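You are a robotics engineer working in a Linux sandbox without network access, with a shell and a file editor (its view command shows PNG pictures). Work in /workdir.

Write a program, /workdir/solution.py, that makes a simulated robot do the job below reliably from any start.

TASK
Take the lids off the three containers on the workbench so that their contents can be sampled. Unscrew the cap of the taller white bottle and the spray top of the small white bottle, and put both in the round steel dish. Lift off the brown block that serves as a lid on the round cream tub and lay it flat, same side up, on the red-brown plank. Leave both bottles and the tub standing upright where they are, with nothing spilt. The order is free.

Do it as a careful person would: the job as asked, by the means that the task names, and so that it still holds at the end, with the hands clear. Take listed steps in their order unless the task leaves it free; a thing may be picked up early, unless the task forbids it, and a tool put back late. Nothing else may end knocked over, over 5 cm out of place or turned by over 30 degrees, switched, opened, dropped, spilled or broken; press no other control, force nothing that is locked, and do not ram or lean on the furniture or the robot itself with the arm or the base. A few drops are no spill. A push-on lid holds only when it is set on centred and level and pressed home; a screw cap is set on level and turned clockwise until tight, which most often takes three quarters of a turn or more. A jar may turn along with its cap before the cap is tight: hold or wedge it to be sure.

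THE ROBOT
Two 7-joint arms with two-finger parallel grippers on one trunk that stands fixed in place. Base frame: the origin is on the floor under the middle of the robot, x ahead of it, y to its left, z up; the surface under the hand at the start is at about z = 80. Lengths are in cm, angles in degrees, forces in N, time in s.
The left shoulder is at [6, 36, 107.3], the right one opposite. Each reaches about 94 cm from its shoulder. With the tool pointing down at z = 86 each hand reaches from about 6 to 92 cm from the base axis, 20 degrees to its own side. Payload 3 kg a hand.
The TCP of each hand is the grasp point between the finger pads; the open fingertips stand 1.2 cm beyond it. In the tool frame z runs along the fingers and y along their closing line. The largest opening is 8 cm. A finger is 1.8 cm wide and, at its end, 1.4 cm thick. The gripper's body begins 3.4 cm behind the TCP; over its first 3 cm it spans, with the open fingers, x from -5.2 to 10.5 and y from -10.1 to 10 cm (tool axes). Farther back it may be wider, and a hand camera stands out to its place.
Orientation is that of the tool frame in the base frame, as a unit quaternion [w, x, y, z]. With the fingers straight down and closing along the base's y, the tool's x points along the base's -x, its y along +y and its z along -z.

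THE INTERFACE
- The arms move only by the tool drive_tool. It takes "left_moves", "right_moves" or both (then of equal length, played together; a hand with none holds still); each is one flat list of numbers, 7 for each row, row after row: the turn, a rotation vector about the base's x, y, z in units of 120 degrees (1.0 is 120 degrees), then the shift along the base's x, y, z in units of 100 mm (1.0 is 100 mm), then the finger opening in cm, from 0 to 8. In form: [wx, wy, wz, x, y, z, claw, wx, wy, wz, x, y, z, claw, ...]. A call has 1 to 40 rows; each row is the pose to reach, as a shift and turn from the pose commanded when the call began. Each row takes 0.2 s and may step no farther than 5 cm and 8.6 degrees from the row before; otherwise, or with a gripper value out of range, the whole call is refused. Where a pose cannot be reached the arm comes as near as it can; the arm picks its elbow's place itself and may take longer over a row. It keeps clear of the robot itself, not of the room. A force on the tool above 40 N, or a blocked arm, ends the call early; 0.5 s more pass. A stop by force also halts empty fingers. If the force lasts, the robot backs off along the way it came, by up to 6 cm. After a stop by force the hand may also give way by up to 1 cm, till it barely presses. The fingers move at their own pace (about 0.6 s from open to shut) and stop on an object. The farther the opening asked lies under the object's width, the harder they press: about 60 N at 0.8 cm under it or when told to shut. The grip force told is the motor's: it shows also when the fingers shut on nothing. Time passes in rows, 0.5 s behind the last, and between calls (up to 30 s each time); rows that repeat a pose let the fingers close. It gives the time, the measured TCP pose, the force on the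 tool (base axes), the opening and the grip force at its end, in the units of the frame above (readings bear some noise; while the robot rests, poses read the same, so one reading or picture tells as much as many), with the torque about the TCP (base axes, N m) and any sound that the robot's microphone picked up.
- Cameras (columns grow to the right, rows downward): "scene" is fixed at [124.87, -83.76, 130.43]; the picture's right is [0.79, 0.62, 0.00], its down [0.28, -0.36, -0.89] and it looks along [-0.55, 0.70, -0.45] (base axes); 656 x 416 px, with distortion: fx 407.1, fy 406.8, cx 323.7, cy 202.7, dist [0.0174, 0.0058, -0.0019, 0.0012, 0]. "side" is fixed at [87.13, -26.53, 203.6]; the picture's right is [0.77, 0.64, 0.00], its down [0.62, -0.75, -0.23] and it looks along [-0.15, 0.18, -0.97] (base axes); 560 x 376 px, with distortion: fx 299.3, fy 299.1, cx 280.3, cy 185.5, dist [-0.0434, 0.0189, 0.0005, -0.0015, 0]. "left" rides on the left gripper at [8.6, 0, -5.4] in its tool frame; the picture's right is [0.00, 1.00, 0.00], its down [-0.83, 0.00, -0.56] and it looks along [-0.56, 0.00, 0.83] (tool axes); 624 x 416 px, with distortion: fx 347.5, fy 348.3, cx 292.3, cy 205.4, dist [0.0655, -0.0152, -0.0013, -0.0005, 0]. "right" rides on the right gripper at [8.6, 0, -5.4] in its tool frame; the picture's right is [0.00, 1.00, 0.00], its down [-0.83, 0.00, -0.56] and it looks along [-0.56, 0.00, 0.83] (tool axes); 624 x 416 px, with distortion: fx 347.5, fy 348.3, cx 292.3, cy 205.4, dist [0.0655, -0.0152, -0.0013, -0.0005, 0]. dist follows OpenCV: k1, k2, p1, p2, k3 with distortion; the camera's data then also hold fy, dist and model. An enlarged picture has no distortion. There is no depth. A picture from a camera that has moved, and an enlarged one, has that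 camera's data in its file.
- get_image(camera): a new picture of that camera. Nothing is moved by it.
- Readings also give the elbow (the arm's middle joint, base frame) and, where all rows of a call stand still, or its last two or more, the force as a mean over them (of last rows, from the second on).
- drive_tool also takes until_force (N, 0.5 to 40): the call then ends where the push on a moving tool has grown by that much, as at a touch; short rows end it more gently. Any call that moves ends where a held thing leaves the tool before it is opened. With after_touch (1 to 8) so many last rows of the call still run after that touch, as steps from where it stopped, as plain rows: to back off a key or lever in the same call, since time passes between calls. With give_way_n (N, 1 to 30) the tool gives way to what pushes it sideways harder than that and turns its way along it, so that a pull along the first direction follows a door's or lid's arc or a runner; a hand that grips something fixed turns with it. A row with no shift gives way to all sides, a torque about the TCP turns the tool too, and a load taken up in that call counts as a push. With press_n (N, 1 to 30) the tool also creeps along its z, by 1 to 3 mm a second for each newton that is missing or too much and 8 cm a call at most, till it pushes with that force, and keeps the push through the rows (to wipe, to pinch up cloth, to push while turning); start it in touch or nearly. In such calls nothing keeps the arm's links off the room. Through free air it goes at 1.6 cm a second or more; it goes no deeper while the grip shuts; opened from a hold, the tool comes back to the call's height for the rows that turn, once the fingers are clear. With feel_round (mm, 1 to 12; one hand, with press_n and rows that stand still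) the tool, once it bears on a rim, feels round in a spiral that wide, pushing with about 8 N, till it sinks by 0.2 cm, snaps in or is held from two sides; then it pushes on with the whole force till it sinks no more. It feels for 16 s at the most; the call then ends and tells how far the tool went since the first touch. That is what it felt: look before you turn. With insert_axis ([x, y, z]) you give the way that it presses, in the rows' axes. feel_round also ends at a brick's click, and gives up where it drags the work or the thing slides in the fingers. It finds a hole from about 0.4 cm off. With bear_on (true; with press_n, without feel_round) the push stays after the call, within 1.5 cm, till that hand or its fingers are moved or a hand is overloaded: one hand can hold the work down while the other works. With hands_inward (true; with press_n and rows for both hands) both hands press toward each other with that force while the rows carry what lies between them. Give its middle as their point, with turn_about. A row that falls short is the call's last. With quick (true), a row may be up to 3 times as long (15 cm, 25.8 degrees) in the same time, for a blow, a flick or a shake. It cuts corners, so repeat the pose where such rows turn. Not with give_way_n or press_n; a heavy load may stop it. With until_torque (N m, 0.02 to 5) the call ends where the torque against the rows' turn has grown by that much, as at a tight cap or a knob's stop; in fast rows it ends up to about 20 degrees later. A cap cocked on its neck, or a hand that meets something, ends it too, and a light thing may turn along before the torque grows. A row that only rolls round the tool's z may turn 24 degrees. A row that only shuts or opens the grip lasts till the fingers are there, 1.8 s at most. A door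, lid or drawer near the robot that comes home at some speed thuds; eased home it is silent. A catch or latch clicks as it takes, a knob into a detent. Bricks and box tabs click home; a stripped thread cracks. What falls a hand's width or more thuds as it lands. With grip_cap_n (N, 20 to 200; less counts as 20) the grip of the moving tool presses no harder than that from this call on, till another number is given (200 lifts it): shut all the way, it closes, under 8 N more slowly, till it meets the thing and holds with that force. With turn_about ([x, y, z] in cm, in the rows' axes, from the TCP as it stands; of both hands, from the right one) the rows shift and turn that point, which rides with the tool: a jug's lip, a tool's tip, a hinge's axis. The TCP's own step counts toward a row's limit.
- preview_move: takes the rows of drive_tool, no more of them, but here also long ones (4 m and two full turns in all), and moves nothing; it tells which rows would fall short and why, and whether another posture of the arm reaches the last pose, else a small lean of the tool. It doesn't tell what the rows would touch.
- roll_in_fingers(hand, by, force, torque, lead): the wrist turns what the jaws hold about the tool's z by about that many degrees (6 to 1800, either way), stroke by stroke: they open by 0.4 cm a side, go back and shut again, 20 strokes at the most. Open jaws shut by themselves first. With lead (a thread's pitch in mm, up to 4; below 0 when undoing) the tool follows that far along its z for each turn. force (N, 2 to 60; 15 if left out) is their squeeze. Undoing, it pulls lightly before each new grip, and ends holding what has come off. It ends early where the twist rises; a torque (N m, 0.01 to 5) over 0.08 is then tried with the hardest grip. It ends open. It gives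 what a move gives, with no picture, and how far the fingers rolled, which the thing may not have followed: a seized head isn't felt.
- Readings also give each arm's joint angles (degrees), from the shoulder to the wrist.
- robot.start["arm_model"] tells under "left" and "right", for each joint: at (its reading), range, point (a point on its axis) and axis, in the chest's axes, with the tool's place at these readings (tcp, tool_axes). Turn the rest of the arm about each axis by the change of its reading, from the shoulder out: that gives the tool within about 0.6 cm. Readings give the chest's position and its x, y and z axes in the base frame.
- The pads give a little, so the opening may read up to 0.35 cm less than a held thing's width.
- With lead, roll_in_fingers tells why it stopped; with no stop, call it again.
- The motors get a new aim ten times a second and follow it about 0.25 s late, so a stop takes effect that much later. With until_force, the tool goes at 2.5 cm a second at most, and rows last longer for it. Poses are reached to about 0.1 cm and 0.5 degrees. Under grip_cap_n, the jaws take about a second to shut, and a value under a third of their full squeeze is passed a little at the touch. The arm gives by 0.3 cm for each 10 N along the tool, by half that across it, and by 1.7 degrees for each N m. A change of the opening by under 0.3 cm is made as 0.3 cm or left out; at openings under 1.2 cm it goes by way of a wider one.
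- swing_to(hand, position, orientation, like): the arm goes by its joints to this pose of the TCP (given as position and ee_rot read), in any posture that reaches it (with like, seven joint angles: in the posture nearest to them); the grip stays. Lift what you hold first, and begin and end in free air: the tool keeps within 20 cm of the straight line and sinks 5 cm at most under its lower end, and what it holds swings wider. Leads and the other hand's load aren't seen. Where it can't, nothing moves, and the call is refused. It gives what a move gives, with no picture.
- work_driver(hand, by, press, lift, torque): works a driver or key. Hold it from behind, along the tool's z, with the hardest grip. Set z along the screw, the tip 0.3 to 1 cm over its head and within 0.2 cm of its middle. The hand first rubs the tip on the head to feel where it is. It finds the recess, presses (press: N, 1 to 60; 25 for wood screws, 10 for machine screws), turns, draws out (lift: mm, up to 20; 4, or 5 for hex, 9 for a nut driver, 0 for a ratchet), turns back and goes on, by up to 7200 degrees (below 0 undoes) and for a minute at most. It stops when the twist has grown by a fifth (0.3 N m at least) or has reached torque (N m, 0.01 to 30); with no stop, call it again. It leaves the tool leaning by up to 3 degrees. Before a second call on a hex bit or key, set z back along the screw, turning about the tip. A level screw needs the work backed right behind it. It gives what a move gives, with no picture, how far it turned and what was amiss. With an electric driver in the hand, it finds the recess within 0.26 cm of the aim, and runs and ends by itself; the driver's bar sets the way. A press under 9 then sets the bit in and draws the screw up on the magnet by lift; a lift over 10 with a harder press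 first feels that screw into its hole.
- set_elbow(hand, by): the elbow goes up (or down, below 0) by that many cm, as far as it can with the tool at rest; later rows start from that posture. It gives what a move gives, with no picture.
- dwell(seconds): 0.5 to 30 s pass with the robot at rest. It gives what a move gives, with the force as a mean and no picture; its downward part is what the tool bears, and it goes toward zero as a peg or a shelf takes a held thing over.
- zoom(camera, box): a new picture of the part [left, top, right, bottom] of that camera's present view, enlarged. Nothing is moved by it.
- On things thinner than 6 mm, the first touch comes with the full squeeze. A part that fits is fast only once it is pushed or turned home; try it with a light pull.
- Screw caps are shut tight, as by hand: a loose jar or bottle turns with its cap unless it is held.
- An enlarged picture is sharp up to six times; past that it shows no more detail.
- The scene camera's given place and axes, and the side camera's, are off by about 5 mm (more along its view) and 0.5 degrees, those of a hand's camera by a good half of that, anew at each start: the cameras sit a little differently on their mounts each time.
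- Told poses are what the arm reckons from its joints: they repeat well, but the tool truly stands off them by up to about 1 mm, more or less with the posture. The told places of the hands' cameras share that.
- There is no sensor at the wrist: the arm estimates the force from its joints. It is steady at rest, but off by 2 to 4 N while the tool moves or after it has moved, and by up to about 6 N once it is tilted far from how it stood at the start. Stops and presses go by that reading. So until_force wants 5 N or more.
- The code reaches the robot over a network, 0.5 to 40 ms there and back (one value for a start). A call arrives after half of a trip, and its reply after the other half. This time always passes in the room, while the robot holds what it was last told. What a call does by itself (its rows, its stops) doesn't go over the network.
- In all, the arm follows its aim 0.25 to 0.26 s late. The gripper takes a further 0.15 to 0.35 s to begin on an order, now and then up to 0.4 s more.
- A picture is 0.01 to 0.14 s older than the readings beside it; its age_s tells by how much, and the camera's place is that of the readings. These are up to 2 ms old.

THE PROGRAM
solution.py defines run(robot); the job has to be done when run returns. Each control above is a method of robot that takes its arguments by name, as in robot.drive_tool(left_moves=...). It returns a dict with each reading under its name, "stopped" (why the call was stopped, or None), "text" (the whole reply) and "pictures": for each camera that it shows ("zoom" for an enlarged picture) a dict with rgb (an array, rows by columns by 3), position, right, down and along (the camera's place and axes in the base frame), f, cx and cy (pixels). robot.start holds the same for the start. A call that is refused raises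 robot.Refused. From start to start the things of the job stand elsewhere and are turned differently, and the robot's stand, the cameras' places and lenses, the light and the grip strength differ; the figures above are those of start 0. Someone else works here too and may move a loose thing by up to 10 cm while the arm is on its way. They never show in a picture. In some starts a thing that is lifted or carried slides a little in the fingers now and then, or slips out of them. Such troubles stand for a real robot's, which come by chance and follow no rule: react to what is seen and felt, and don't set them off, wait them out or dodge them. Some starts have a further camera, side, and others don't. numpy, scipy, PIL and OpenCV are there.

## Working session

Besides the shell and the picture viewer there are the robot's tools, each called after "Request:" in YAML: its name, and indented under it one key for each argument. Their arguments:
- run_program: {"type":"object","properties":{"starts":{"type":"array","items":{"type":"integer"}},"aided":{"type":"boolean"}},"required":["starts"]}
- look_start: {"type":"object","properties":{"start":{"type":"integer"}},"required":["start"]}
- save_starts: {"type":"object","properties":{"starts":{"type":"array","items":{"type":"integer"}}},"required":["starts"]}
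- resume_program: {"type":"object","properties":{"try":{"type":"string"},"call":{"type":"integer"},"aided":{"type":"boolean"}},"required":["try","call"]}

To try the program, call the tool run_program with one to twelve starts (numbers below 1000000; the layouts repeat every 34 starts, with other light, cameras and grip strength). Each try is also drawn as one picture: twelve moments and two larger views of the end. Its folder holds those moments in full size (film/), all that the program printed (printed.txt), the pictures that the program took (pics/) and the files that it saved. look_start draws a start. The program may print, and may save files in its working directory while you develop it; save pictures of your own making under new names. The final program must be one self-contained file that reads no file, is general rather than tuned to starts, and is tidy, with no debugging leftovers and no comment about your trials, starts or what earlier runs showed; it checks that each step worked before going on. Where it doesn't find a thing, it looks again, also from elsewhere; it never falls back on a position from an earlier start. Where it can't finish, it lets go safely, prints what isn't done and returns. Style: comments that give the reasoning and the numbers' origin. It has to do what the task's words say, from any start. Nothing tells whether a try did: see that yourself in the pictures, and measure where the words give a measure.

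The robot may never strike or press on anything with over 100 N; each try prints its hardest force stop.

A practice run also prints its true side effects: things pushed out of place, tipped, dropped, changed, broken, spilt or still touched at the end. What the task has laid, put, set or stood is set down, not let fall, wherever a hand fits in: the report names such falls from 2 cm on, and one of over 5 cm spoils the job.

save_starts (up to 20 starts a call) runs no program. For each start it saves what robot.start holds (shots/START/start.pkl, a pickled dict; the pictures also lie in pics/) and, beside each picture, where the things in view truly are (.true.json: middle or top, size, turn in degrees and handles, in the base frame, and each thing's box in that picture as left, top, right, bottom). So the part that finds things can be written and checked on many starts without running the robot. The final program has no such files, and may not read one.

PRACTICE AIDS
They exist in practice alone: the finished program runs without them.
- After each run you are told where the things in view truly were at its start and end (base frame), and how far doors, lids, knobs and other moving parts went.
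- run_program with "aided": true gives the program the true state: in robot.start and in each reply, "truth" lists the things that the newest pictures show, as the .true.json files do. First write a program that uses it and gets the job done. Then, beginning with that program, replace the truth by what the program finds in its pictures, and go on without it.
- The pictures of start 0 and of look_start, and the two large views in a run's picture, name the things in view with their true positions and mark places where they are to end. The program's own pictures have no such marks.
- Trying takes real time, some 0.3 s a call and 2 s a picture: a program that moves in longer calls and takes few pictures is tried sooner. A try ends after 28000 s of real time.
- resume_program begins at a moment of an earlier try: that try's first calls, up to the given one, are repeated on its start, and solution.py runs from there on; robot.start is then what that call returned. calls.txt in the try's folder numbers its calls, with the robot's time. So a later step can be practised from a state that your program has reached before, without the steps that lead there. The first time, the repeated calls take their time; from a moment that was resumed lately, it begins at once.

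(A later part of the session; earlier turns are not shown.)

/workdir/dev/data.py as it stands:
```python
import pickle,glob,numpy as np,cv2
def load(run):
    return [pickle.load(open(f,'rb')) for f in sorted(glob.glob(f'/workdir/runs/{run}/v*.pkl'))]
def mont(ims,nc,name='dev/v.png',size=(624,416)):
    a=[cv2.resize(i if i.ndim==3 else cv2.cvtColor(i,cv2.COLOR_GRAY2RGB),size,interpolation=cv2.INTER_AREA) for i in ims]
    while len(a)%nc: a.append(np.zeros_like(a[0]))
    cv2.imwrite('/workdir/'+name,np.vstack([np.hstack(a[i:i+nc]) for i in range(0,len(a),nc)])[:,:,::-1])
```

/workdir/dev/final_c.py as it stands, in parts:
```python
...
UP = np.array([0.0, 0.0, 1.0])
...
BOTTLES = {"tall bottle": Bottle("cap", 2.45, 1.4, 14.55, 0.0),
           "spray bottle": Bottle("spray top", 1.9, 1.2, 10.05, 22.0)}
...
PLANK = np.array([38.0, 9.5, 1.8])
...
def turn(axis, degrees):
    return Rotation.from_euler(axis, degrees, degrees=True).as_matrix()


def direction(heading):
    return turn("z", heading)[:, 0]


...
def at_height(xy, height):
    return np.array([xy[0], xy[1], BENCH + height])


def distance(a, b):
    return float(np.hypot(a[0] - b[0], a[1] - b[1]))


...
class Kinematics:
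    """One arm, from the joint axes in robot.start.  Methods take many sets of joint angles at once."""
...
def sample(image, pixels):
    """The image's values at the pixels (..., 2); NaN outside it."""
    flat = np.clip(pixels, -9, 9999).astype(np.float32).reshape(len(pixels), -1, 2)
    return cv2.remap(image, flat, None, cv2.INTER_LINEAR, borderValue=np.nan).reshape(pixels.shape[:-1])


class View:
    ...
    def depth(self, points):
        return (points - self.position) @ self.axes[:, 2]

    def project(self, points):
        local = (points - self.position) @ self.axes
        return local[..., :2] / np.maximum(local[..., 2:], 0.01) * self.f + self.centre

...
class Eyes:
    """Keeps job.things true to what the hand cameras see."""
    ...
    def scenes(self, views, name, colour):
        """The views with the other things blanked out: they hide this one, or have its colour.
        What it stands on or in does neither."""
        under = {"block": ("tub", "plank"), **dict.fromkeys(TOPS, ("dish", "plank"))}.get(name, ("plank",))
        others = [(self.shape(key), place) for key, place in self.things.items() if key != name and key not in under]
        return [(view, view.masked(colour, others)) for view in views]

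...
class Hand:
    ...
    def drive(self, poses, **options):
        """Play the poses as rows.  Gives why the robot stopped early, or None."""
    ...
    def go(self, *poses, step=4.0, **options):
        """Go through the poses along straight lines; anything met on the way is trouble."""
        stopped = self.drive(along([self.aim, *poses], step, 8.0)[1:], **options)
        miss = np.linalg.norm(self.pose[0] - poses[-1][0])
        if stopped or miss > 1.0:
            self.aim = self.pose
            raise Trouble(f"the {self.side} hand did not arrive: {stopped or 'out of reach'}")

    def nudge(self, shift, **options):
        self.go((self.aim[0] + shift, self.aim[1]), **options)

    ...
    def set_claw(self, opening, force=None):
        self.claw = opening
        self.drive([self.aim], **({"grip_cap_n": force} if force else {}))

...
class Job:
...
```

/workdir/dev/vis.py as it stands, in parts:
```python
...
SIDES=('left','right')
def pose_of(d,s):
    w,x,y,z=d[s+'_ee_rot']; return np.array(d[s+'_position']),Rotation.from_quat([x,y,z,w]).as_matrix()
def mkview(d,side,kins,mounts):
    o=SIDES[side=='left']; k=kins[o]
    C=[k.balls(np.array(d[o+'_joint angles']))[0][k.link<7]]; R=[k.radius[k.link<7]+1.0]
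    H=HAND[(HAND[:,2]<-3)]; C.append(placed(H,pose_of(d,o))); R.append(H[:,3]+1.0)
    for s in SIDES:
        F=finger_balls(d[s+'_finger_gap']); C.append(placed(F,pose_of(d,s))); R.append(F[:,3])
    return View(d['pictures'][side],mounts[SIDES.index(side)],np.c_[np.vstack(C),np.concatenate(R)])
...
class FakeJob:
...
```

```bash
cd /workdir && cat src/2_kin.py; python dev/endcheck.py 053; cat dev/endcheck.py
```

```text
# ---------------------------------------------------------------- the robot's shape and kinematics

def box_surface(low, high, step):
    lines = [np.linspace(a, b, int(np.ceil((b - a) / step)) + 1) for a, b in zip(low, high)]
    grid = np.stack(np.meshgrid(*lines), -1).reshape(-1, 3)
    return grid[(np.isclose(grid, low) | np.isclose(grid, high)).any(1)]


def hand_balls():
    """The hand as balls (x, y, z, radius) in the tool frame; flat faces are balls of no radius."""
    body = box_surface((-2.0, -10.1, -11.0), (2.0, 10.1, -3.4), 2.1)
    back_box = box_surface((-5.2, -1.7, -8.3), (-2.9, 1.7, -4.6), 2.1)
    faces = np.vstack([body, back_box])
    camera = [(9.2, 0, -6.8, 1.9), (6.3, 0, -8.2, 0.7), (4.0, 0, -9.1, 0.7)]
    fingers = [(0, side * y, z, 1.2) for side in (-1, 1) for y, z in ((4.7, 0.0), (5.6, -2.2))]
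    flange = [(0, 0, -back, 4.5) for back in (14.5, 17.5, 20.5, 23.0, 25.0)]
    grip_handle = [(x, side * 6.5, -13.1, 2.3) for side in (-1, 1) for x in (-1.3, 1.3)]
    return np.vstack([np.c_[faces, np.zeros(len(faces))], camera, fingers, flange, grip_handle])


HAND = hand_balls()


def finger_balls(opening):
    """The two fingers at that opening, with 0.3 to spare."""
    return np.array([(0, side * (opening / 2 + out), z, radius) for side in (-1, 1)
                     for out, z, radius in ((0.7, 0.5, 1.5), (0.8, -0.6, 1.5), (1.5, -2.0, 1.7), (1.9, -3.2, 1.8))])


def post_clearance(centres, radii, posts):
    """Least gap between balls (..., n, 3) and upright posts (rows of x, y, radius, top z)."""
    out = np.linalg.norm(centres[..., None, :2] - posts[:, :2], axis=-1) - posts[:, 2]
    over = centres[..., None, 2] - posts[:, 3]
    gap = np.hypot(np.maximum(out, 0), np.maximum(over, 0)) + np.minimum(np.maximum(out, over), 0)
    return (gap.min(-1, initial=99.0) - radii).min(-1)


def placed(balls, pose):
    return pose[0] + balls[:, :3] @ pose[1].T


def hand_clearance(poses, posts, balls=HAND):
    """Least gap between the hand alone and the posts, for each pose (position, axes)."""
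    return post_clearance(np.array([placed(balls, pose) for pose in poses]), balls[:, 3], posts)


def between(start, end, step, step_degrees):
    """Poses along the straight way from start to end, without the first."""
    shift = end[0] - start[0]
    swing = Rotation.from_matrix(end[1] @ start[1].T).as_rotvec()
    n = int(np.ceil(max(1.0, np.linalg.norm(shift) / step, np.degrees(np.linalg.norm(swing)) / step_degrees)))
    return [(start[0] + shift * t, Rotation.from_rotvec(swing * t).as_matrix() @ start[1])
            for t in np.arange(1, n + 1) / n]


def along(poses, step=4.0, step_degrees=15.0):
    """The way through the poses, filled in."""
    return poses[:1] + [pose for a, b in zip(poses, poses[1:]) for pose in between(a, b, step, step_degrees)]


class Kinematics:
    """One arm, from the joint axes in robot.start.  Methods take many sets of joint angles at once."""

    # Kept from each joint's ends.  The elbow is at full stretch at 27 degrees, where the arm
    # cannot follow a line any more, so it keeps 30 from its lower end at 6.
    KEEP = np.array([[8, 8, 8, 30, 8, 8, 8], [8] * 7]).T * [1, -1]

    def __init__(self, start, side):
        model = start["arm_model"][side]
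        chest, chest_axes = np.array(start["chest position"]), np.array(start["chest axes"])
        self.at = np.array(model["at"])
        self.limits = np.array(model["range"]) + self.KEEP
        self.point = np.array(model["point"]) @ chest_axes + chest
        self.axis = unit(np.array(model["axis"]) @ chest_axes)
        self.tcp = np.array(model["tcp"]) @ chest_axes + chest
        self.tool = Rotation.from_matrix((np.array(model["tool_axes"]) @ chest_axes).T).as_matrix()
        self.shoulder = self.point[0]

        # Balls round the links: (joints that carry it, centre, radius).  The forearm's slim end
        # runs 8 to one side of its axis; the last joint's motor lies 10.7 behind the flange.
        p, a = self.point, self.axis
        forearm = a[4] * np.sign(a[4] @ (p[4] - p[3]))
        balls = [(2, p[1] + (p[2] - p[1]) * t, 6.5) for t in (0.0, 0.25, 0.5, 0.75)]
        balls += [(3, p[3] + d * a[3], 6.0) for d in (-5.5, 0.0, 5.5)]
        balls += [(4, p[4] - d * forearm, 5.8) for d in (35, 30, 25, 20)]
        balls += [(5, p[4] - d * forearm + 8 * a[5], 4.0) for d in (16, 11, 6)]
        balls += [(5, p[4] + d * a[5], 5.3) for d in (0, 4, 8)]
        balls += [(6, (p[4] + p[6] - 10.7 * self.tool[:, 2]) / 2, 4.8)]
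        balls += [(7, self.tcp + self.tool @ ball[:3], ball[3]) for ball in HAND]
        self.link, self.centre, self.radius = (np.array(column) for column in zip(*balls))

    def frames(self, q):
        """Rotation and shift of each link from where it stood in the model."""
        angles = np.radians(np.atleast_2d(q) - self.at)
        rotations, shifts = [np.broadcast_to(np.eye(3), (len(angles), 3, 3))], [np.zeros((len(angles), 3))]
        for angle, axis, point in zip(angles.T[..., None, None], self.axis, self.point):
            cross = np.cross(np.eye(3), axis)
            joint = np.eye(3) + np.sin(angle) * cross + (1 - np.cos(angle)) * (cross @ cross)
            shifts.append(shifts[-1] + np.einsum("nij,nj->ni", rotations[-1], point - joint @ point))
            rotations.append(rotations[-1] @ joint)
        return np.stack(rotations, 1), np.stack(shifts, 1)

    def balls(self, q):
        rotations, shifts = self.frames(q)
        return np.einsum("nkij,kj->nki", rotations[:, self.link], self.centre) + shifts[:, self.link]

    def pose(self, q):
        rotations, shifts = self.frames(q)
        return rotations[0, 7] @ self.tcp + shifts[0, 7], rotations[0, 7] @ self.tool

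    def solve(self, pose, q, steps=30):
        """Damped least squares from each first guess in q; gives the angles and which arrived."""
        q = np.array(np.atleast_2d(q), float)
        lever = 30.0                            # cm that weigh as much as a radian
        for _ in range(steps):
            rotations, shifts = self.frames(q)
            tcp = rotations[:, 7] @ self.tcp + shifts[:, 7]
            twist = Rotation.from_matrix(pose[1] @ (rotations[:, 7] @ self.tool).transpose(0, 2, 1))
            error = np.c_[(pose[0] - tcp) / lever, twist.as_rotvec()]
            arrived = np.linalg.norm(error, axis=1) < 3e-3
            if arrived.all():
                break
            axes = np.einsum("nkij,kj->nki", rotations[:, :7], self.axis)
            points = np.einsum("nkij,kj->nki", rotations[:, :7], self.point) + shifts[:, :7]
            jacobian = np.concatenate([np.cross(axes, tcp[:, None] - points) / lever, axes], 2)
            damped = jacobian.transpose(0, 2, 1) @ jacobian + 2e-3 * np.eye(6)
            step = (jacobian @ np.linalg.solve(damped, error[..., None]))[..., 0]
            step /= np.maximum(1, np.abs(step).max(1, keepdims=True) / 0.4)
            q = np.clip(q + np.degrees(step), *self.limits.T)
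        return q, arrived

    def guesses(self, pose):
        """First guesses with the elbow up: turned toward the pose or swung out to either side."""
        toward = bearing(pose[0] - self.shoulder) * self.axis[0, 2]
        if pose[1][2, 2] < -0.5:                # fingers down: wrist straight, hand at any roll
            return np.array([[toward + out, 20, -out, 100, 0, 60, roll]
                             for out in (0, -25, 25) for roll in (-160, -45, 70)])
        return np.array([[toward + out, 55, -out, 90, twist, 55, 0]
                         for out in (-40, -15, 10, 35) for twist in (-120, 120)])

    def follow(self, poses, q=None):
        """Joint paths (path, pose, joint) through all the poses, one for each guess that gets through."""
        q, arrived = self.solve(poses[0], self.guesses(poses[0]) if q is None else q)
        paths = q[arrived, None]
        for pose in poses[1:]:
            if len(paths):
                q, arrived = self.solve(pose, paths[:, -1], steps=12)
                smooth = np.abs(q - paths[:, -1]).max(1) < 35
                paths = np.concatenate([paths, q[:, None]], 1)[arrived & smooth]
        return paths

    def slack(self, path):
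        """How many degrees the joints keep in hand along a path."""
        return float(np.minimum(path - self.limits[:, 0], self.limits[:, 1] - path).min())

    def room(self, path, posts, other=None):
        """Least gap, along a joint path, to the posts, of the links to the bench, and to the other
        arm (its balls' centres and radii).  Links must keep 2 more from the other arm than from
        things, as the robot picks its elbow itself; the gap between the hands is fixed by design."""
        centres = self.balls(path)
        links = self.link < 7
        gaps = [post_clearance(centres, self.radius, posts).min(),
                (centres[:, links, 2] - self.radius[links]).min() - BENCH]
        if other is not None:
            big = other[1] > 3
            apart = np.linalg.norm(centres[:, :, None] - other[0][big], axis=-1) - other[1][big]
            gaps.append((apart.min(-1) - self.radius).min() - 2)
            big = self.radius > 3
            apart = np.linalg.norm(centres[:, big, None] - other[0], axis=-1) - other[1]
            gaps.append((apart.min(-1) - self.radius[big]).min() - 2)
        return float(min(gaps))

    def best_path(self, poses, posts, other=None, q=None):
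        """The roomiest joint path through the poses as (merit, path); None if none keeps MARGIN."""
        best = None
        for path in self.follow(poses, q):
            room = self.room(path, posts, other)
            merit = min(room, 3.0) + min(self.slack(path), 20.0) / 10 - np.abs(path[:, 2]).mean() / 200
            if room >= MARGIN and (best is None or merit > best[0]):
                best = merit, path
        return best


MARGIN = 1.0        # least planned gap: things are located to about 0.3, the arm model is good to 0.6
import sys,glob,cv2,numpy as np
ims=[]
for d in sorted(sum((glob.glob(f'/workdir/runs/{r}_start*') for r in sys.argv[1:]),[])):
    im=cv2.imread(sorted(glob.glob(d+'/pics/*left.png'))[-1])[60:320,130:460].copy()
    cv2.putText(im,d.split('start')[-1],(4,18),0,.6,(0,255,255),2); ims.append(cv2.resize(im,(264,208),interpolation=cv2.INTER_AREA))
while len(ims)%4: ims.append(ims[0]*0)
cv2.imwrite('/workdir/dev/v.png',np.vstack([np.hstack(ims[i:i+4]) for i in range(0,len(ims),4)]))
```

View /workdir/dev/v.png

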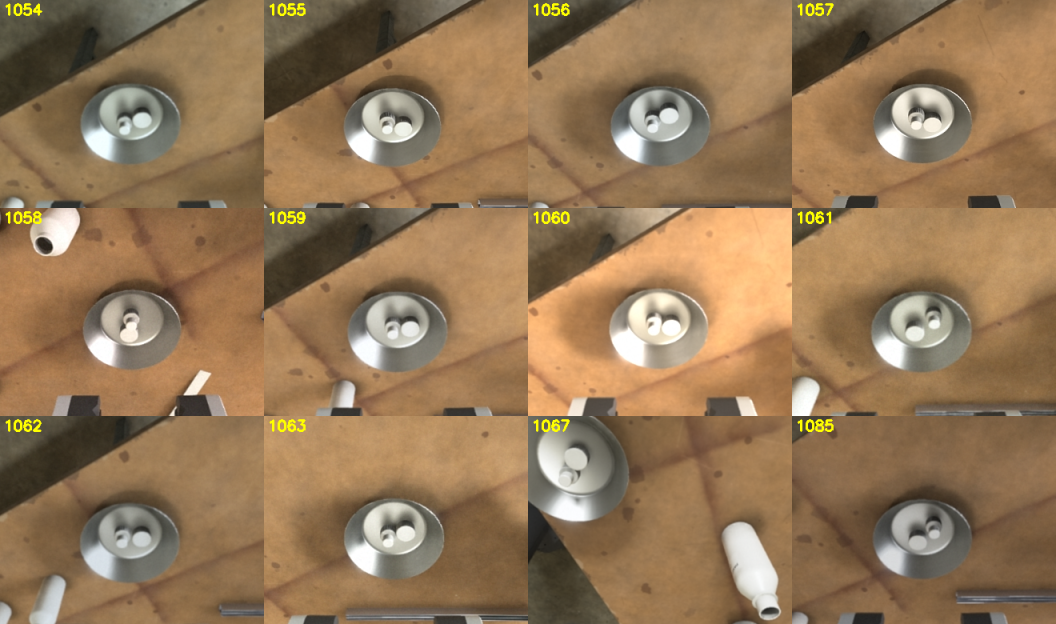

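```bash
cd /workdir && sed -n 215,280p runs/053_start1067/calls.txt | cut -c1-170; ls runs/053_start1067 runs/053_start1067/pics | head -80; cat dev/ed.py; ls runs/*/v013.pkl | wc -l
```

```text
215 286.4 s drive_tool
216 286.4 s get_image
217 291.3 s swing_to
218 292.0 s drive_tool
219 292.7 s drive_tool
220 294.9 s swing_to
221 297.2 s swing_to
222 297.9 s drive_tool
223 297.9 s get_image
224 298.9 s drive_tool
225 298.9 s get_image
226 301.0 s drive_tool
227 301.0 s get_image
228 302.2 s drive_tool
229 303.5 s drive_tool
230 304.4 s drive_tool
231 306.9 s swing_to
232 307.6 s drive_tool
233 307.6 s get_image
234 308.8 s drive_tool
235 311.1 s drive_tool
236 312.7 s drive_tool
237 315.2 s drive_tool
238 315.9 s drive_tool
239 316.6 s drive_tool
240 319.0 s drive_tool
241 321.5 s drive_tool
242 322.6 s drive_tool
243 325.2 s drive_tool
244 325.9 s drive_tool
245 326.6 s drive_tool
246 328.5 s drive_tool
247 331.1 s drive_tool
248 332.2 s drive_tool
249 334.7 s drive_tool
250 335.4 s drive_tool
251 336.1 s drive_tool
252 338.1 s drive_tool
253 340.6 s drive_tool
254 341.7 s drive_tool
255 344.2 s drive_tool
256 344.9 s drive_tool
257 346.0 s drive_tool
258 353.3 s drive_tool
259 353.3 s get_image
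260 361.0 s drive_tool
261 362.1 s drive_tool
262 363.5 s drive_tool
263 365.1 s drive_tool
264 365.1 s get_image
265 367.2 s swing_to
266 367.9 s drive_tool
267 368.8 s drive_tool
268 370.1 s drive_tool
269 371.3 s drive_tool
270 372.8 s drive_tool
271 375.1 s swing_to
272 377.3 s swing_to
273 378.0 s drive_tool
274 380.4 s swing_to
275 381.9 s drive_tool
276 381.9 s get_image
277 383.5 s swing_to
278 384.2 s drive_tool
279 385.8 s swing_to
280 386.6 s drive_tool
runs/053_start1067:
calls.txt
film
film.png
pics
printed.txt
solution.py

runs/053_start1067/pics:
000_left.json
000_left.png
000_right.json
000_right.png
000_scene.json
000_scene.png
000_side.json
000_side.png
001_left.json
001_left.png
004_left.json
004_left.png
008_left.json
008_left.png
011_left.json
011_left.png
015_right.json
015_right.png
018_right.json
018_right.png
022_right.json
022_right.png
025_right.json
025_right.png
032_right.json
032_right.png
035_right.json
035_right.png
041_right.json
041_right.png
043_right.json
043_right.png
050_right.json
050_right.png
062_right.json
062_right.png
066_right.json
066_right.png
069_right.json
069_right.png
073_right.json
073_right.png
076_right.json
076_right.png
080_right.json
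080_right.png
086_right.json
086_right.png
088_right.json
088_right.png
095_right.json
095_right.png
107_right.json
107_right.png
111_right.json
111_right.png
114_right.json
114_right.png
118_right.json
118_right.png
123_left.json
123_left.png
127_left.json
127_left.png
131_left.json
131_left.png
134_left.json
134_left.png
145_left.json
145_left.png
153_left.json
def sub(f,*pairs):
    f='/workdir/src/'+f+'.py'; s=open(f).read()
    for a,b in zip(pairs[::2],pairs[1::2]):
        assert s.count(a)==1,(f,s.count(a),a); s=s.replace(a,b)
    open(f,'w').write(s)
46
```

```bash
cd /workdir && cat > dev/h1.py <<'E'
import sys,glob,pickle; sys.path.insert(0,'/workdir/dev')
from vis import *
R={}
for run in sorted(glob.glob('runs/*_start*')):
    fs=sorted(glob.glob(run+'/v0*.pkl'))
    if len(fs)<20 or int(run[5:8]) in (22,23,24,25,26,27): continue
    D=[]
    for f in fs[9:]:
        d=pickle.load(open(f,'rb')); d.pop('pictures',None); D.append(d)
    for i,d in enumerate(D[:-1]):
        if 'hold_bottle' in d.get('tag','') and d['side']=='right' and 'things' in d:
            p,A=pose_of(d,'right'); name=min(BOTTLES,key=lambda k:distance(d['things'].get(k,(0,0)),p))
            if name not in d['all'] or name not in D[i+1]['things']: continue
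            t=np.array(d['all'][name]['centre'][:2]); f=A[:2,2]; s=A[:2,1]
            l=d['things'][name][:2]-t; r=D[i+1]['things'][name][:2]-t
            R.setdefault(name,[]).append([l@f,l@s,r@f,r@s])
for k,v in R.items():
    v=np.array(v); print(k,len(v),'cols: left along, left across, right along, right across'); print(' mean',v.mean(0).round(2),'sd',v.std(0).round(2),'max',np.abs(v).max(0).round(2))
E
python dev/h1.py; sed -n 212,232p runs/053_start1085/calls.txt; cat runs/068_start1085/printed.txt
```

```text
tall bottle 21 cols: left along, left across, right along, right across
 mean [0.09 0.01 0.07 0.04] sd [0.07 0.05 0.15 0.06] max [0.27 0.08 0.36 0.14]
spray bottle 21 cols: left along, left across, right along, right across
 mean [ 0.09 -0.06  0.01 -0.  ] sd [0.06 0.07 0.15 0.07] max [0.26 0.21 0.36 0.15]
212 297.8 s swing_to
213 298.5 s drive_tool
214 298.5 s get_image
215 299.7 s drive_tool
216 302.2 s swing_to
217 302.9 s drive_tool
218 302.9 s get_image
219 304.1 s drive_tool
220 304.1 s get_image
221 306.4 s drive_tool
222 307.5 s drive_tool
223 308.4 s drive_tool
224 309.1 s drive_tool
225 309.8 s drive_tool
226 312.7 s drive_tool
227 313.4 s drive_tool
228 314.9 s drive_tool
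229 316.2 s drive_tool
230 317.4 s drive_tool
231 317.4 s get_image
232 320.1 s swing_to
stopped in row 1 (left hand): the force on the tool passed its limit at 40 N (the readings are from after the stop); the commanded pose is now the measured one [78.0, 19.49, 90.61] [-2.3, 0.8, 1.8] [0.06, -0.21, -0.11] 1.8 | R [41.96, -40.02, 117.95] [0.6, 0.7, -1.7]
```

```bash
cd /workdir && cat > dev/exp_neck.py <<'E'


def run(robot):
    job=Job(robot); L=job.left; L.claw=6.0
    def show(tag,st=None):
        r=dict(job.reading); t=[t for t in robot.get_image(camera='left').get('truth',[]) if t['name']=='small spray bottle']
        print(f"{tag:10s}",'STOP' if st else '',r['left_position'],r['left_contact_force'],r['left_finger_gap'],r['left_finger_force'],[(t['centre'],t['tilt']) for t in t])
    show('start'); base=L.aim; print(base[1].round(2))
    def shut(o,f=None):
        L.claw=o; return L.drive([L.aim],**({'grip_cap_n':f} if f else {}))
    for up,f in CASES:
        L.go((base[0]+up*UP,base[1])); show(f'{up} {f}',shut(0.0,f))
        a=L.aim; L.nudge(0.4*UP); show(' lifted'); L.go(a); L.set_claw(2.8); L.nudge(2.5*UP,step=0.8); L.set_claw(6.0); show(' off')
CASES=[(0,20),(0.3,20),(0.3,200),(0.3,30),(0,30),(0,200)]
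E
sed '/^def run(robot):/,$d' dev/final_c.py > dev/lib_c.py && cat dev/lib_c.py dev/exp_neck.py > solution.py
```

```text
(no output)
```

Request:
resume_program:
  try: "053_start1085"
  call: 221
  aided: true

```text
start 1085: the program ran to its end; ended at 358 s after 61 calls; force stops 0; side effects: none; picture: runs/069_start1085/film.png
truly, at the start (base frame, cm): refill bottle middle [60.3, 27.4, 87.4], turned 5.0 degrees; steel parts dish middle [75.1, 44.3, 81.9], turned -86.0 degrees; small spray bottle middle [81.3, 13.4, 85.1], turned 27.0 degrees; sanding block middle [78.0, -5.0, 90.0], turned 90.0 degrees; hardwood plank middle [81.3, -37.5, 80.9], turned 85.0 degrees; bottle cap middle [60.3, 27.4, 94.3], turned 5.0 degrees; spray button middle [81.3, 13.4, 91.5], slid to -0.0 (shut 0.0, open 0.4); sprayer collar middle [81.3, 13.4, 89.8], turned 27.0 degrees; screw tub middle [78.0, -5.0, 84.3], turned 90.0 degrees
truly, at the end (base frame, cm): refill bottle middle [60.3, 27.4, 87.4], turned 5.0 degrees; steel parts dish middle [75.3, 44.3, 81.9], turned -86.0 degrees; small spray bottle middle [78.0, 19.6, 85.1], turned 28.0 degrees; sanding block middle [81.3, -37.5, 83.3], turned 85.0 degrees; hardwood plank middle [81.3, -37.5, 80.9], turned 85.0 degrees; bottle cap middle [76.0, 43.1, 81.2], turned 5.0 degrees; screw tub middle [78.0, -5.0, 84.3], turned 90.0 degrees; spray button middle [74.9, 46.4, 82.8], slid to -0.0 (shut 0.0, open 0.4); sprayer collar middle [74.9, 46.4, 81.1], turned -63.0 degrees; sanding pad middle [112.3, 20.0, 81.7], turned 90.0 degrees; edge band strip middle [112.0, 11.9, 80.6], turned 127.0 degrees; plastic chip middle [116.9, 24.1, 80.1], turned 125.0 degrees
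truly, parts that move: spray button slides from 0 (shut) to 4 (open) mm: -0 at the start, -0 to -0 on the way, -0 at the end
start       [77.94, 19.55, 90.25] [0.1, -1.9, 0.7] 6.04 0.1 [([77.9, 19.5, 85.1], 0)]
[[-0.82 -0.49  0.3 ]
 [-0.46  0.87  0.17]
 [-0.34  0.   -0.94]]
0 20        [77.97, 19.45, 90.55] [-2.0, 1.2, 2.8] 1.86 16.4 [([78.0, 19.5, 85.1], 1)]
 lifted     [77.95, 19.6, 90.75] [-0.2, 0.2, -1.9] 1.86 16.4 [([78.0, 19.6, 85.3], 1)]
 off        [77.95, 19.6, 92.86] [-0.4, -0.3, -0.7] 5.95 0.1 [([78.0, 19.6, 85.1], 0)]
0.3 20      [77.96, 19.59, 90.55] [-0.2, 0.8, -0.4] 1.86 16.6 [([78.0, 19.6, 85.1], 0)]
 lifted     [77.96, 19.58, 90.93] [-1.0, 0.7, 0.2] 1.86 16.3 [([78.0, 19.6, 85.5], 0)]
 off        [77.93, 19.57, 93.06] [-0.3, -0.5, -1.3] 5.95 0.1 [([78.0, 19.6, 85.1], 0)]
0.3 200     [77.93, 19.55, 90.54] [-0.6, 0.0, 0.6] 1.8 58.0 [([78.0, 19.6, 85.1], 0)]
 lifted     [77.92, 19.56, 90.93] [-0.5, 1.6, -0.3] 1.8 57.9 [([78.0, 19.6, 85.5], 0)]
 off        [78.03, 19.53, 93.06] [0.0, 0.5, -0.1] 6.01 0.0 [([78.0, 19.6, 85.1], 0)]
0.3 30      [77.95, 19.52, 90.62] [-0.2, 0.4, 0.6] 1.83 28.4 [([78.0, 19.6, 85.1], 0)]
 lifted     [77.93, 19.51, 90.96] [-0.1, 0.4, -1.0] 1.83 28.5 [([78.0, 19.6, 85.5], 0)]
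 off        [77.93, 19.58, 93.04] [0.1, 0.0, 0.4] 6.04 0.0 [([78.0, 19.6, 85.1], 0)]
0 30        [77.92, 19.49, 90.54] [-1.4, -0.1, 4.5] 1.83 26.8 [([78.1, 19.6, 85.1], 1)]
 lifted     [77.93, 19.5, 90.78] [-0.2, 0.0, -0.6] 1.83 26.7 [([78.1, 19.6, 85.4], 1)]
 off        [77.91, 19.53, 92.9] [-0.5, -0.4, -0.4] 6.04 0.2 [([78.1, 19.5, 85.1], 0)]
0 200       [77.92, 19.44, 90.55] [-1.1, 0.3, 4.0] 1.8 58.3 [([78.1, 19.6, 85.1], 1)]
 lifted     [77.94, 19.59, 90.68] [-0.8, -0.2, -1.4] 1.8 57.6 [([78.1, 19.7, 85.3], 1)]
 off        [77.94, 19.54, 92.85] [-1.1, -0.3, 0.5] 6.01 0.1 [([78.0, 19.6, 85.1], 0)]
```

```bash
cd /workdir && cp dev/final_c.py solution.py; cat $(ls -d runs/*_start1085 | tail -1)/printed.txt
```

```text
start       [77.94, 19.55, 90.25] [0.1, -1.9, 0.7] 6.04 0.1 [([77.9, 19.5, 85.1], 0)]
[[-0.82 -0.49  0.3 ]
 [-0.46  0.87  0.17]
 [-0.34  0.   -0.94]]
0 20        [77.97, 19.45, 90.55] [-2.0, 1.2, 2.8] 1.86 16.4 [([78.0, 19.5, 85.1], 1)]
 lifted     [77.95, 19.6, 90.75] [-0.2, 0.2, -1.9] 1.86 16.4 [([78.0, 19.6, 85.3], 1)]
 off        [77.95, 19.6, 92.86] [-0.4, -0.3, -0.7] 5.95 0.1 [([78.0, 19.6, 85.1], 0)]
0.3 20      [77.96, 19.59, 90.55] [-0.2, 0.8, -0.4] 1.86 16.6 [([78.0, 19.6, 85.1], 0)]
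 lifted     [77.96, 19.58, 90.93] [-1.0, 0.7, 0.2] 1.86 16.3 [([78.0, 19.6, 85.5], 0)]
 off        [77.93, 19.57, 93.06] [-0.3, -0.5, -1.3] 5.95 0.1 [([78.0, 19.6, 85.1], 0)]
0.3 200     [77.93, 19.55, 90.54] [-0.6, 0.0, 0.6] 1.8 58.0 [([78.0, 19.6, 85.1], 0)]
 lifted     [77.92, 19.56, 90.93] [-0.5, 1.6, -0.3] 1.8 57.9 [([78.0, 19.6, 85.5], 0)]
 off        [78.03, 19.53, 93.06] [0.0, 0.5, -0.1] 6.01 0.0 [([78.0, 19.6, 85.1], 0)]
0.3 30      [77.95, 19.52, 90.62] [-0.2, 0.4, 0.6] 1.83 28.4 [([78.0, 19.6, 85.1], 0)]
 lifted     [77.93, 19.51, 90.96] [-0.1, 0.4, -1.0] 1.83 28.5 [([78.0, 19.6, 85.5], 0)]
 off        [77.93, 19.58, 93.04] [0.1, 0.0, 0.4] 6.04 0.0 [([78.0, 19.6, 85.1], 0)]
0 30        [77.92, 19.49, 90.54] [-1.4, -0.1, 4.5] 1.83 26.8 [([78.1, 19.6, 85.1], 1)]
 lifted     [77.93, 19.5, 90.78] [-0.2, 0.0, -0.6] 1.83 26.7 [([78.1, 19.6, 85.4], 1)]
 off        [77.91, 19.53, 92.9] [-0.5, -0.4, -0.4] 6.04 0.2 [([78.1, 19.5, 85.1], 0)]
0 200       [77.92, 19.44, 90.55] [-1.1, 0.3, 4.0] 1.8 58.3 [([78.1, 19.6, 85.1], 1)]
 lifted     [77.94, 19.59, 90.68] [-0.8, -0.2, -1.4] 1.8 57.6 [([78.1, 19.7, 85.3], 1)]
 off        [77.94, 19.54, 92.85] [-1.1, -0.3, 0.5] 6.01 0.1 [([78.0, 19.6, 85.1], 0)]
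```

```bash
cd /workdir && cat > dev/plank3.py <<'E'
import sys,glob,pickle; sys.path.insert(0,'/workdir/dev')
from vis import *
def share(v,img,place):
    x,y=np.meshgrid(np.linspace(-1,1,80)*(PLANK[0]/2-1),np.linspace(-1,1,9)*(PLANK[1]/2-1))
    pts=at_height(place,PLANK[2])+np.stack([x,y,0*x],-1)@turn('z',place[2]).T
    red=sample(img,v.project(pts)); red[v.depth(pts)<2]=np.nan
    lines=[np.nanmedian(l) for l in red if np.isfinite(l).sum()>=3]
    return (np.mean(np.array(lines)>0.5) if lines else np.nan),len(lines),(min(lines) if lines else np.nan),np.isfinite(red).sum(),np.nanmean(red>0.5,where=np.isfinite(red))
ims=[]
for run in sorted(glob.glob('runs/*_start*')):
    fs=sorted(glob.glob(run+'/v0*.pkl'))
    if len(fs)<13: continue
    try: D0=pickle.load(open(fs[0],'rb')); kins={s:Kinematics(D0,s) for s in SIDES}
    except Exception as e: continue
    for f in fs[10:22]:
        d=pickle.load(open(f,'rb'))
        if 'mounts' in d and 'confirm' in d.get('tag','') and d['side']=='right' and 5.5<d['right_finger_gap']<6.6 and 'plank' in d['things']:
            v=mkview(d,'right',kins,d['mounts']); job=FakeJob(); job.things.update(d['things']); e=Eyes(job)
            img=e.scenes([v],'plank','red')[0][1]; p=d['things']['plank']; err=distance(p,d['all']['plank']['centre'])
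            s=share(v,img,p); sh=[share(v,img,p+np.r_[k*direction(p[2]+90),0]) for k in (-8,-4,-2.5,2.5,4,8)]
            print(run[5:],f'err {err:.1f} lines {s[0]:.2f}/{s[1]} min {s[2]:.2f} n {s[3]} area {s[4]:.2f} |',' '.join(f'{a[0]:.1f}/{a[4]:.2f}' for a in sh))
            if '1067' in run or len(ims)<2: ims.append(np.hstack([d['pictures']['right']['rgb'][...,::-1],cv2.cvtColor(np.uint8(255*np.nan_to_num(img,nan=.5)),cv2.COLOR_GRAY2BGR)]))
            break
cv2.imwrite('dev/v.png',cv2.resize(np.vstack(ims[-2:]),None,fx=.7,fy=.7))
E
python dev/plank3.py 2>&1 | grep -v Warn
```

```text
020_start13 err 0.1 lines 1.00/9 min 0.85 n 90 area 1.00 | 0.1/0.12 0.6/0.64 0.8/0.83 0.8/0.77 0.6/0.55 0.1/0.10
021_start15 err 0.1 lines 1.00/9 min 0.76 n 54 area 1.00 | 0.1/0.10 0.6/0.40 0.8/0.68 0.8/0.66 0.6/0.33 0.1/0.05
021_start17 err 0.1 lines 1.00/9 min 0.88 n 54 area 1.00 | 0.1/0.09 0.6/0.43 0.8/0.70 0.8/0.72 0.6/0.43 0.1/0.12
021_start18 err 0.1 lines 1.00/9 min 0.81 n 54 area 1.00 | 0.1/0.07 0.6/0.38 0.8/0.62 0.8/0.64 0.6/0.35 0.1/0.09
021_start20 err 0.1 lines 1.00/9 min 0.73 n 54 area 1.00 | 0.1/0.28 0.6/0.45 0.8/0.69 0.8/0.67 0.7/0.46 0.1/0.20
021_start22 err 0.1 lines 1.00/9 min 0.66 n 63 area 1.00 | 0.1/0.06 0.6/0.42 0.8/0.66 0.8/0.70 0.6/0.47 0.1/0.07
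021_start23 err 0.0 lines 1.00/9 min 0.76 n 62 area 1.00 | 0.1/0.05 0.6/0.34 0.8/0.61 0.8/0.70 0.6/0.39 0.1/0.09
021_start24 err 0.1 lines 1.00/9 min 0.92 n 90 area 1.00 | 0.1/0.11 0.6/0.57 0.8/0.79 0.8/0.74 0.6/0.49 0.1/0.07
022_start25 err 0.1 lines 1.00/9 min 0.83 n 54 area 1.00 | 0.1/0.15 0.6/0.36 0.8/0.62 0.8/0.68 0.6/0.34 0.1/0.05
023_start25 err 0.1 lines 1.00/9 min 0.83 n 54 area 1.00 | 0.1/0.16 0.6/0.37 0.8/0.65 0.8/0.68 0.6/0.33 0.1/0.05
023_start27 err 0.1 lines 1.00/9 min 0.78 n 65 area 1.00 | 0.1/0.11 0.6/0.51 0.8/0.73 0.9/0.84 0.8/0.69 0.4/0.33
025_start31 err 0.2 lines 1.00/9 min 0.71 n 58 area 1.00 | 0.1/0.11 0.6/0.41 0.8/0.72 0.8/0.70 0.6/0.34 0.1/0.05
026_start32 err 5.4 lines 0.67/9 min 0.05 n 54 area 0.67 | 0.4/0.46 1.0/1.00 1.0/1.00 0.3/0.32 0.2/0.19 0.0/0.03
026_start33 err 7.8 lines 0.22/9 min 0.00 n 54 area 0.22 | 0.0/0.00 0.0/0.00 0.0/0.00 0.6/0.60 0.7/0.71 1.0/1.00
027_start32 err 5.4 lines 0.67/9 min 0.03 n 54 area 0.67 | 0.4/0.49 1.0/1.00 1.0/1.00 0.3/0.31 0.2/0.20 0.0/0.05
027_start33 err 7.8 lines 0.22/9 min 0.00 n 54 area 0.22 | 0.0/0.00 0.0/0.00 0.0/0.00 0.6/0.59 0.7/0.69 1.0/1.00
028_start25 err 0.1 lines 1.00/9 min 0.85 n 58 area 1.00 | 0.1/0.18 0.6/0.36 0.8/0.63 0.8/0.68 0.6/0.35 0.1/0.05
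028_start26 err 0.2 lines 1.00/9 min 0.72 n 76 area 0.84 | 0.1/0.10 0.6/0.41 0.8/0.63 0.8/0.63 0.6/0.36 0.1/0.04
029_start30 err 0.1 lines 1.00/9 min 0.70 n 77 area 0.86 | 0.1/0.06 0.6/0.39 0.8/0.62 0.8/0.64 0.6/0.42 0.1/0.05
030_start21 err 0.1 lines 1.00/9 min 0.72 n 55 area 1.00 | 0.1/0.17 0.7/0.57 0.8/0.81 0.8/0.66 0.6/0.32 0.1/0.06
030_start30 err 0.0 lines 1.00/9 min 0.74 n 70 area 1.00 | 0.1/0.07 0.6/0.41 0.8/0.71 0.8/0.70 0.6/0.38 0.1/0.06
031_start21 err 0.0 lines 1.00/9 min 0.75 n 62 area 1.00 | 0.2/0.15 0.7/0.50 0.9/0.82 0.8/0.74 0.6/0.49 0.1/0.10
034_start1027 err 0.0 lines 1.00/9 min 0.75 n 54 area 1.00 | 0.1/0.08 0.6/0.42 0.8/0.70 0.8/0.70 0.6/0.35 0.1/0.06
036_start1027 err 0.1 lines 1.00/9 min 0.76 n 54 area 1.00 | 0.1/0.10 0.6/0.42 0.8/0.70 0.8/0.67 0.6/0.34 0.1/0.07
039_start1033 err 0.1 lines 1.00/9 min 0.80 n 73 area 1.00 | 0.1/0.15 0.6/0.66 0.8/0.84 0.8/0.75 0.6/0.51 0.1/0.09
045_start1051 err 0.1 lines 1.00/9 min 0.72 n 64 area 1.00 | 0.1/0.09 0.6/0.40 0.8/0.71 0.8/0.68 0.6/0.35 0.1/0.05
064_start1067 err 0.3 lines 1.00/9 min 0.89 n 88 area 0.90 | 0.1/0.19 0.6/0.67 0.8/0.81 0.7/0.61 0.6/0.51 0.0/0.01
```

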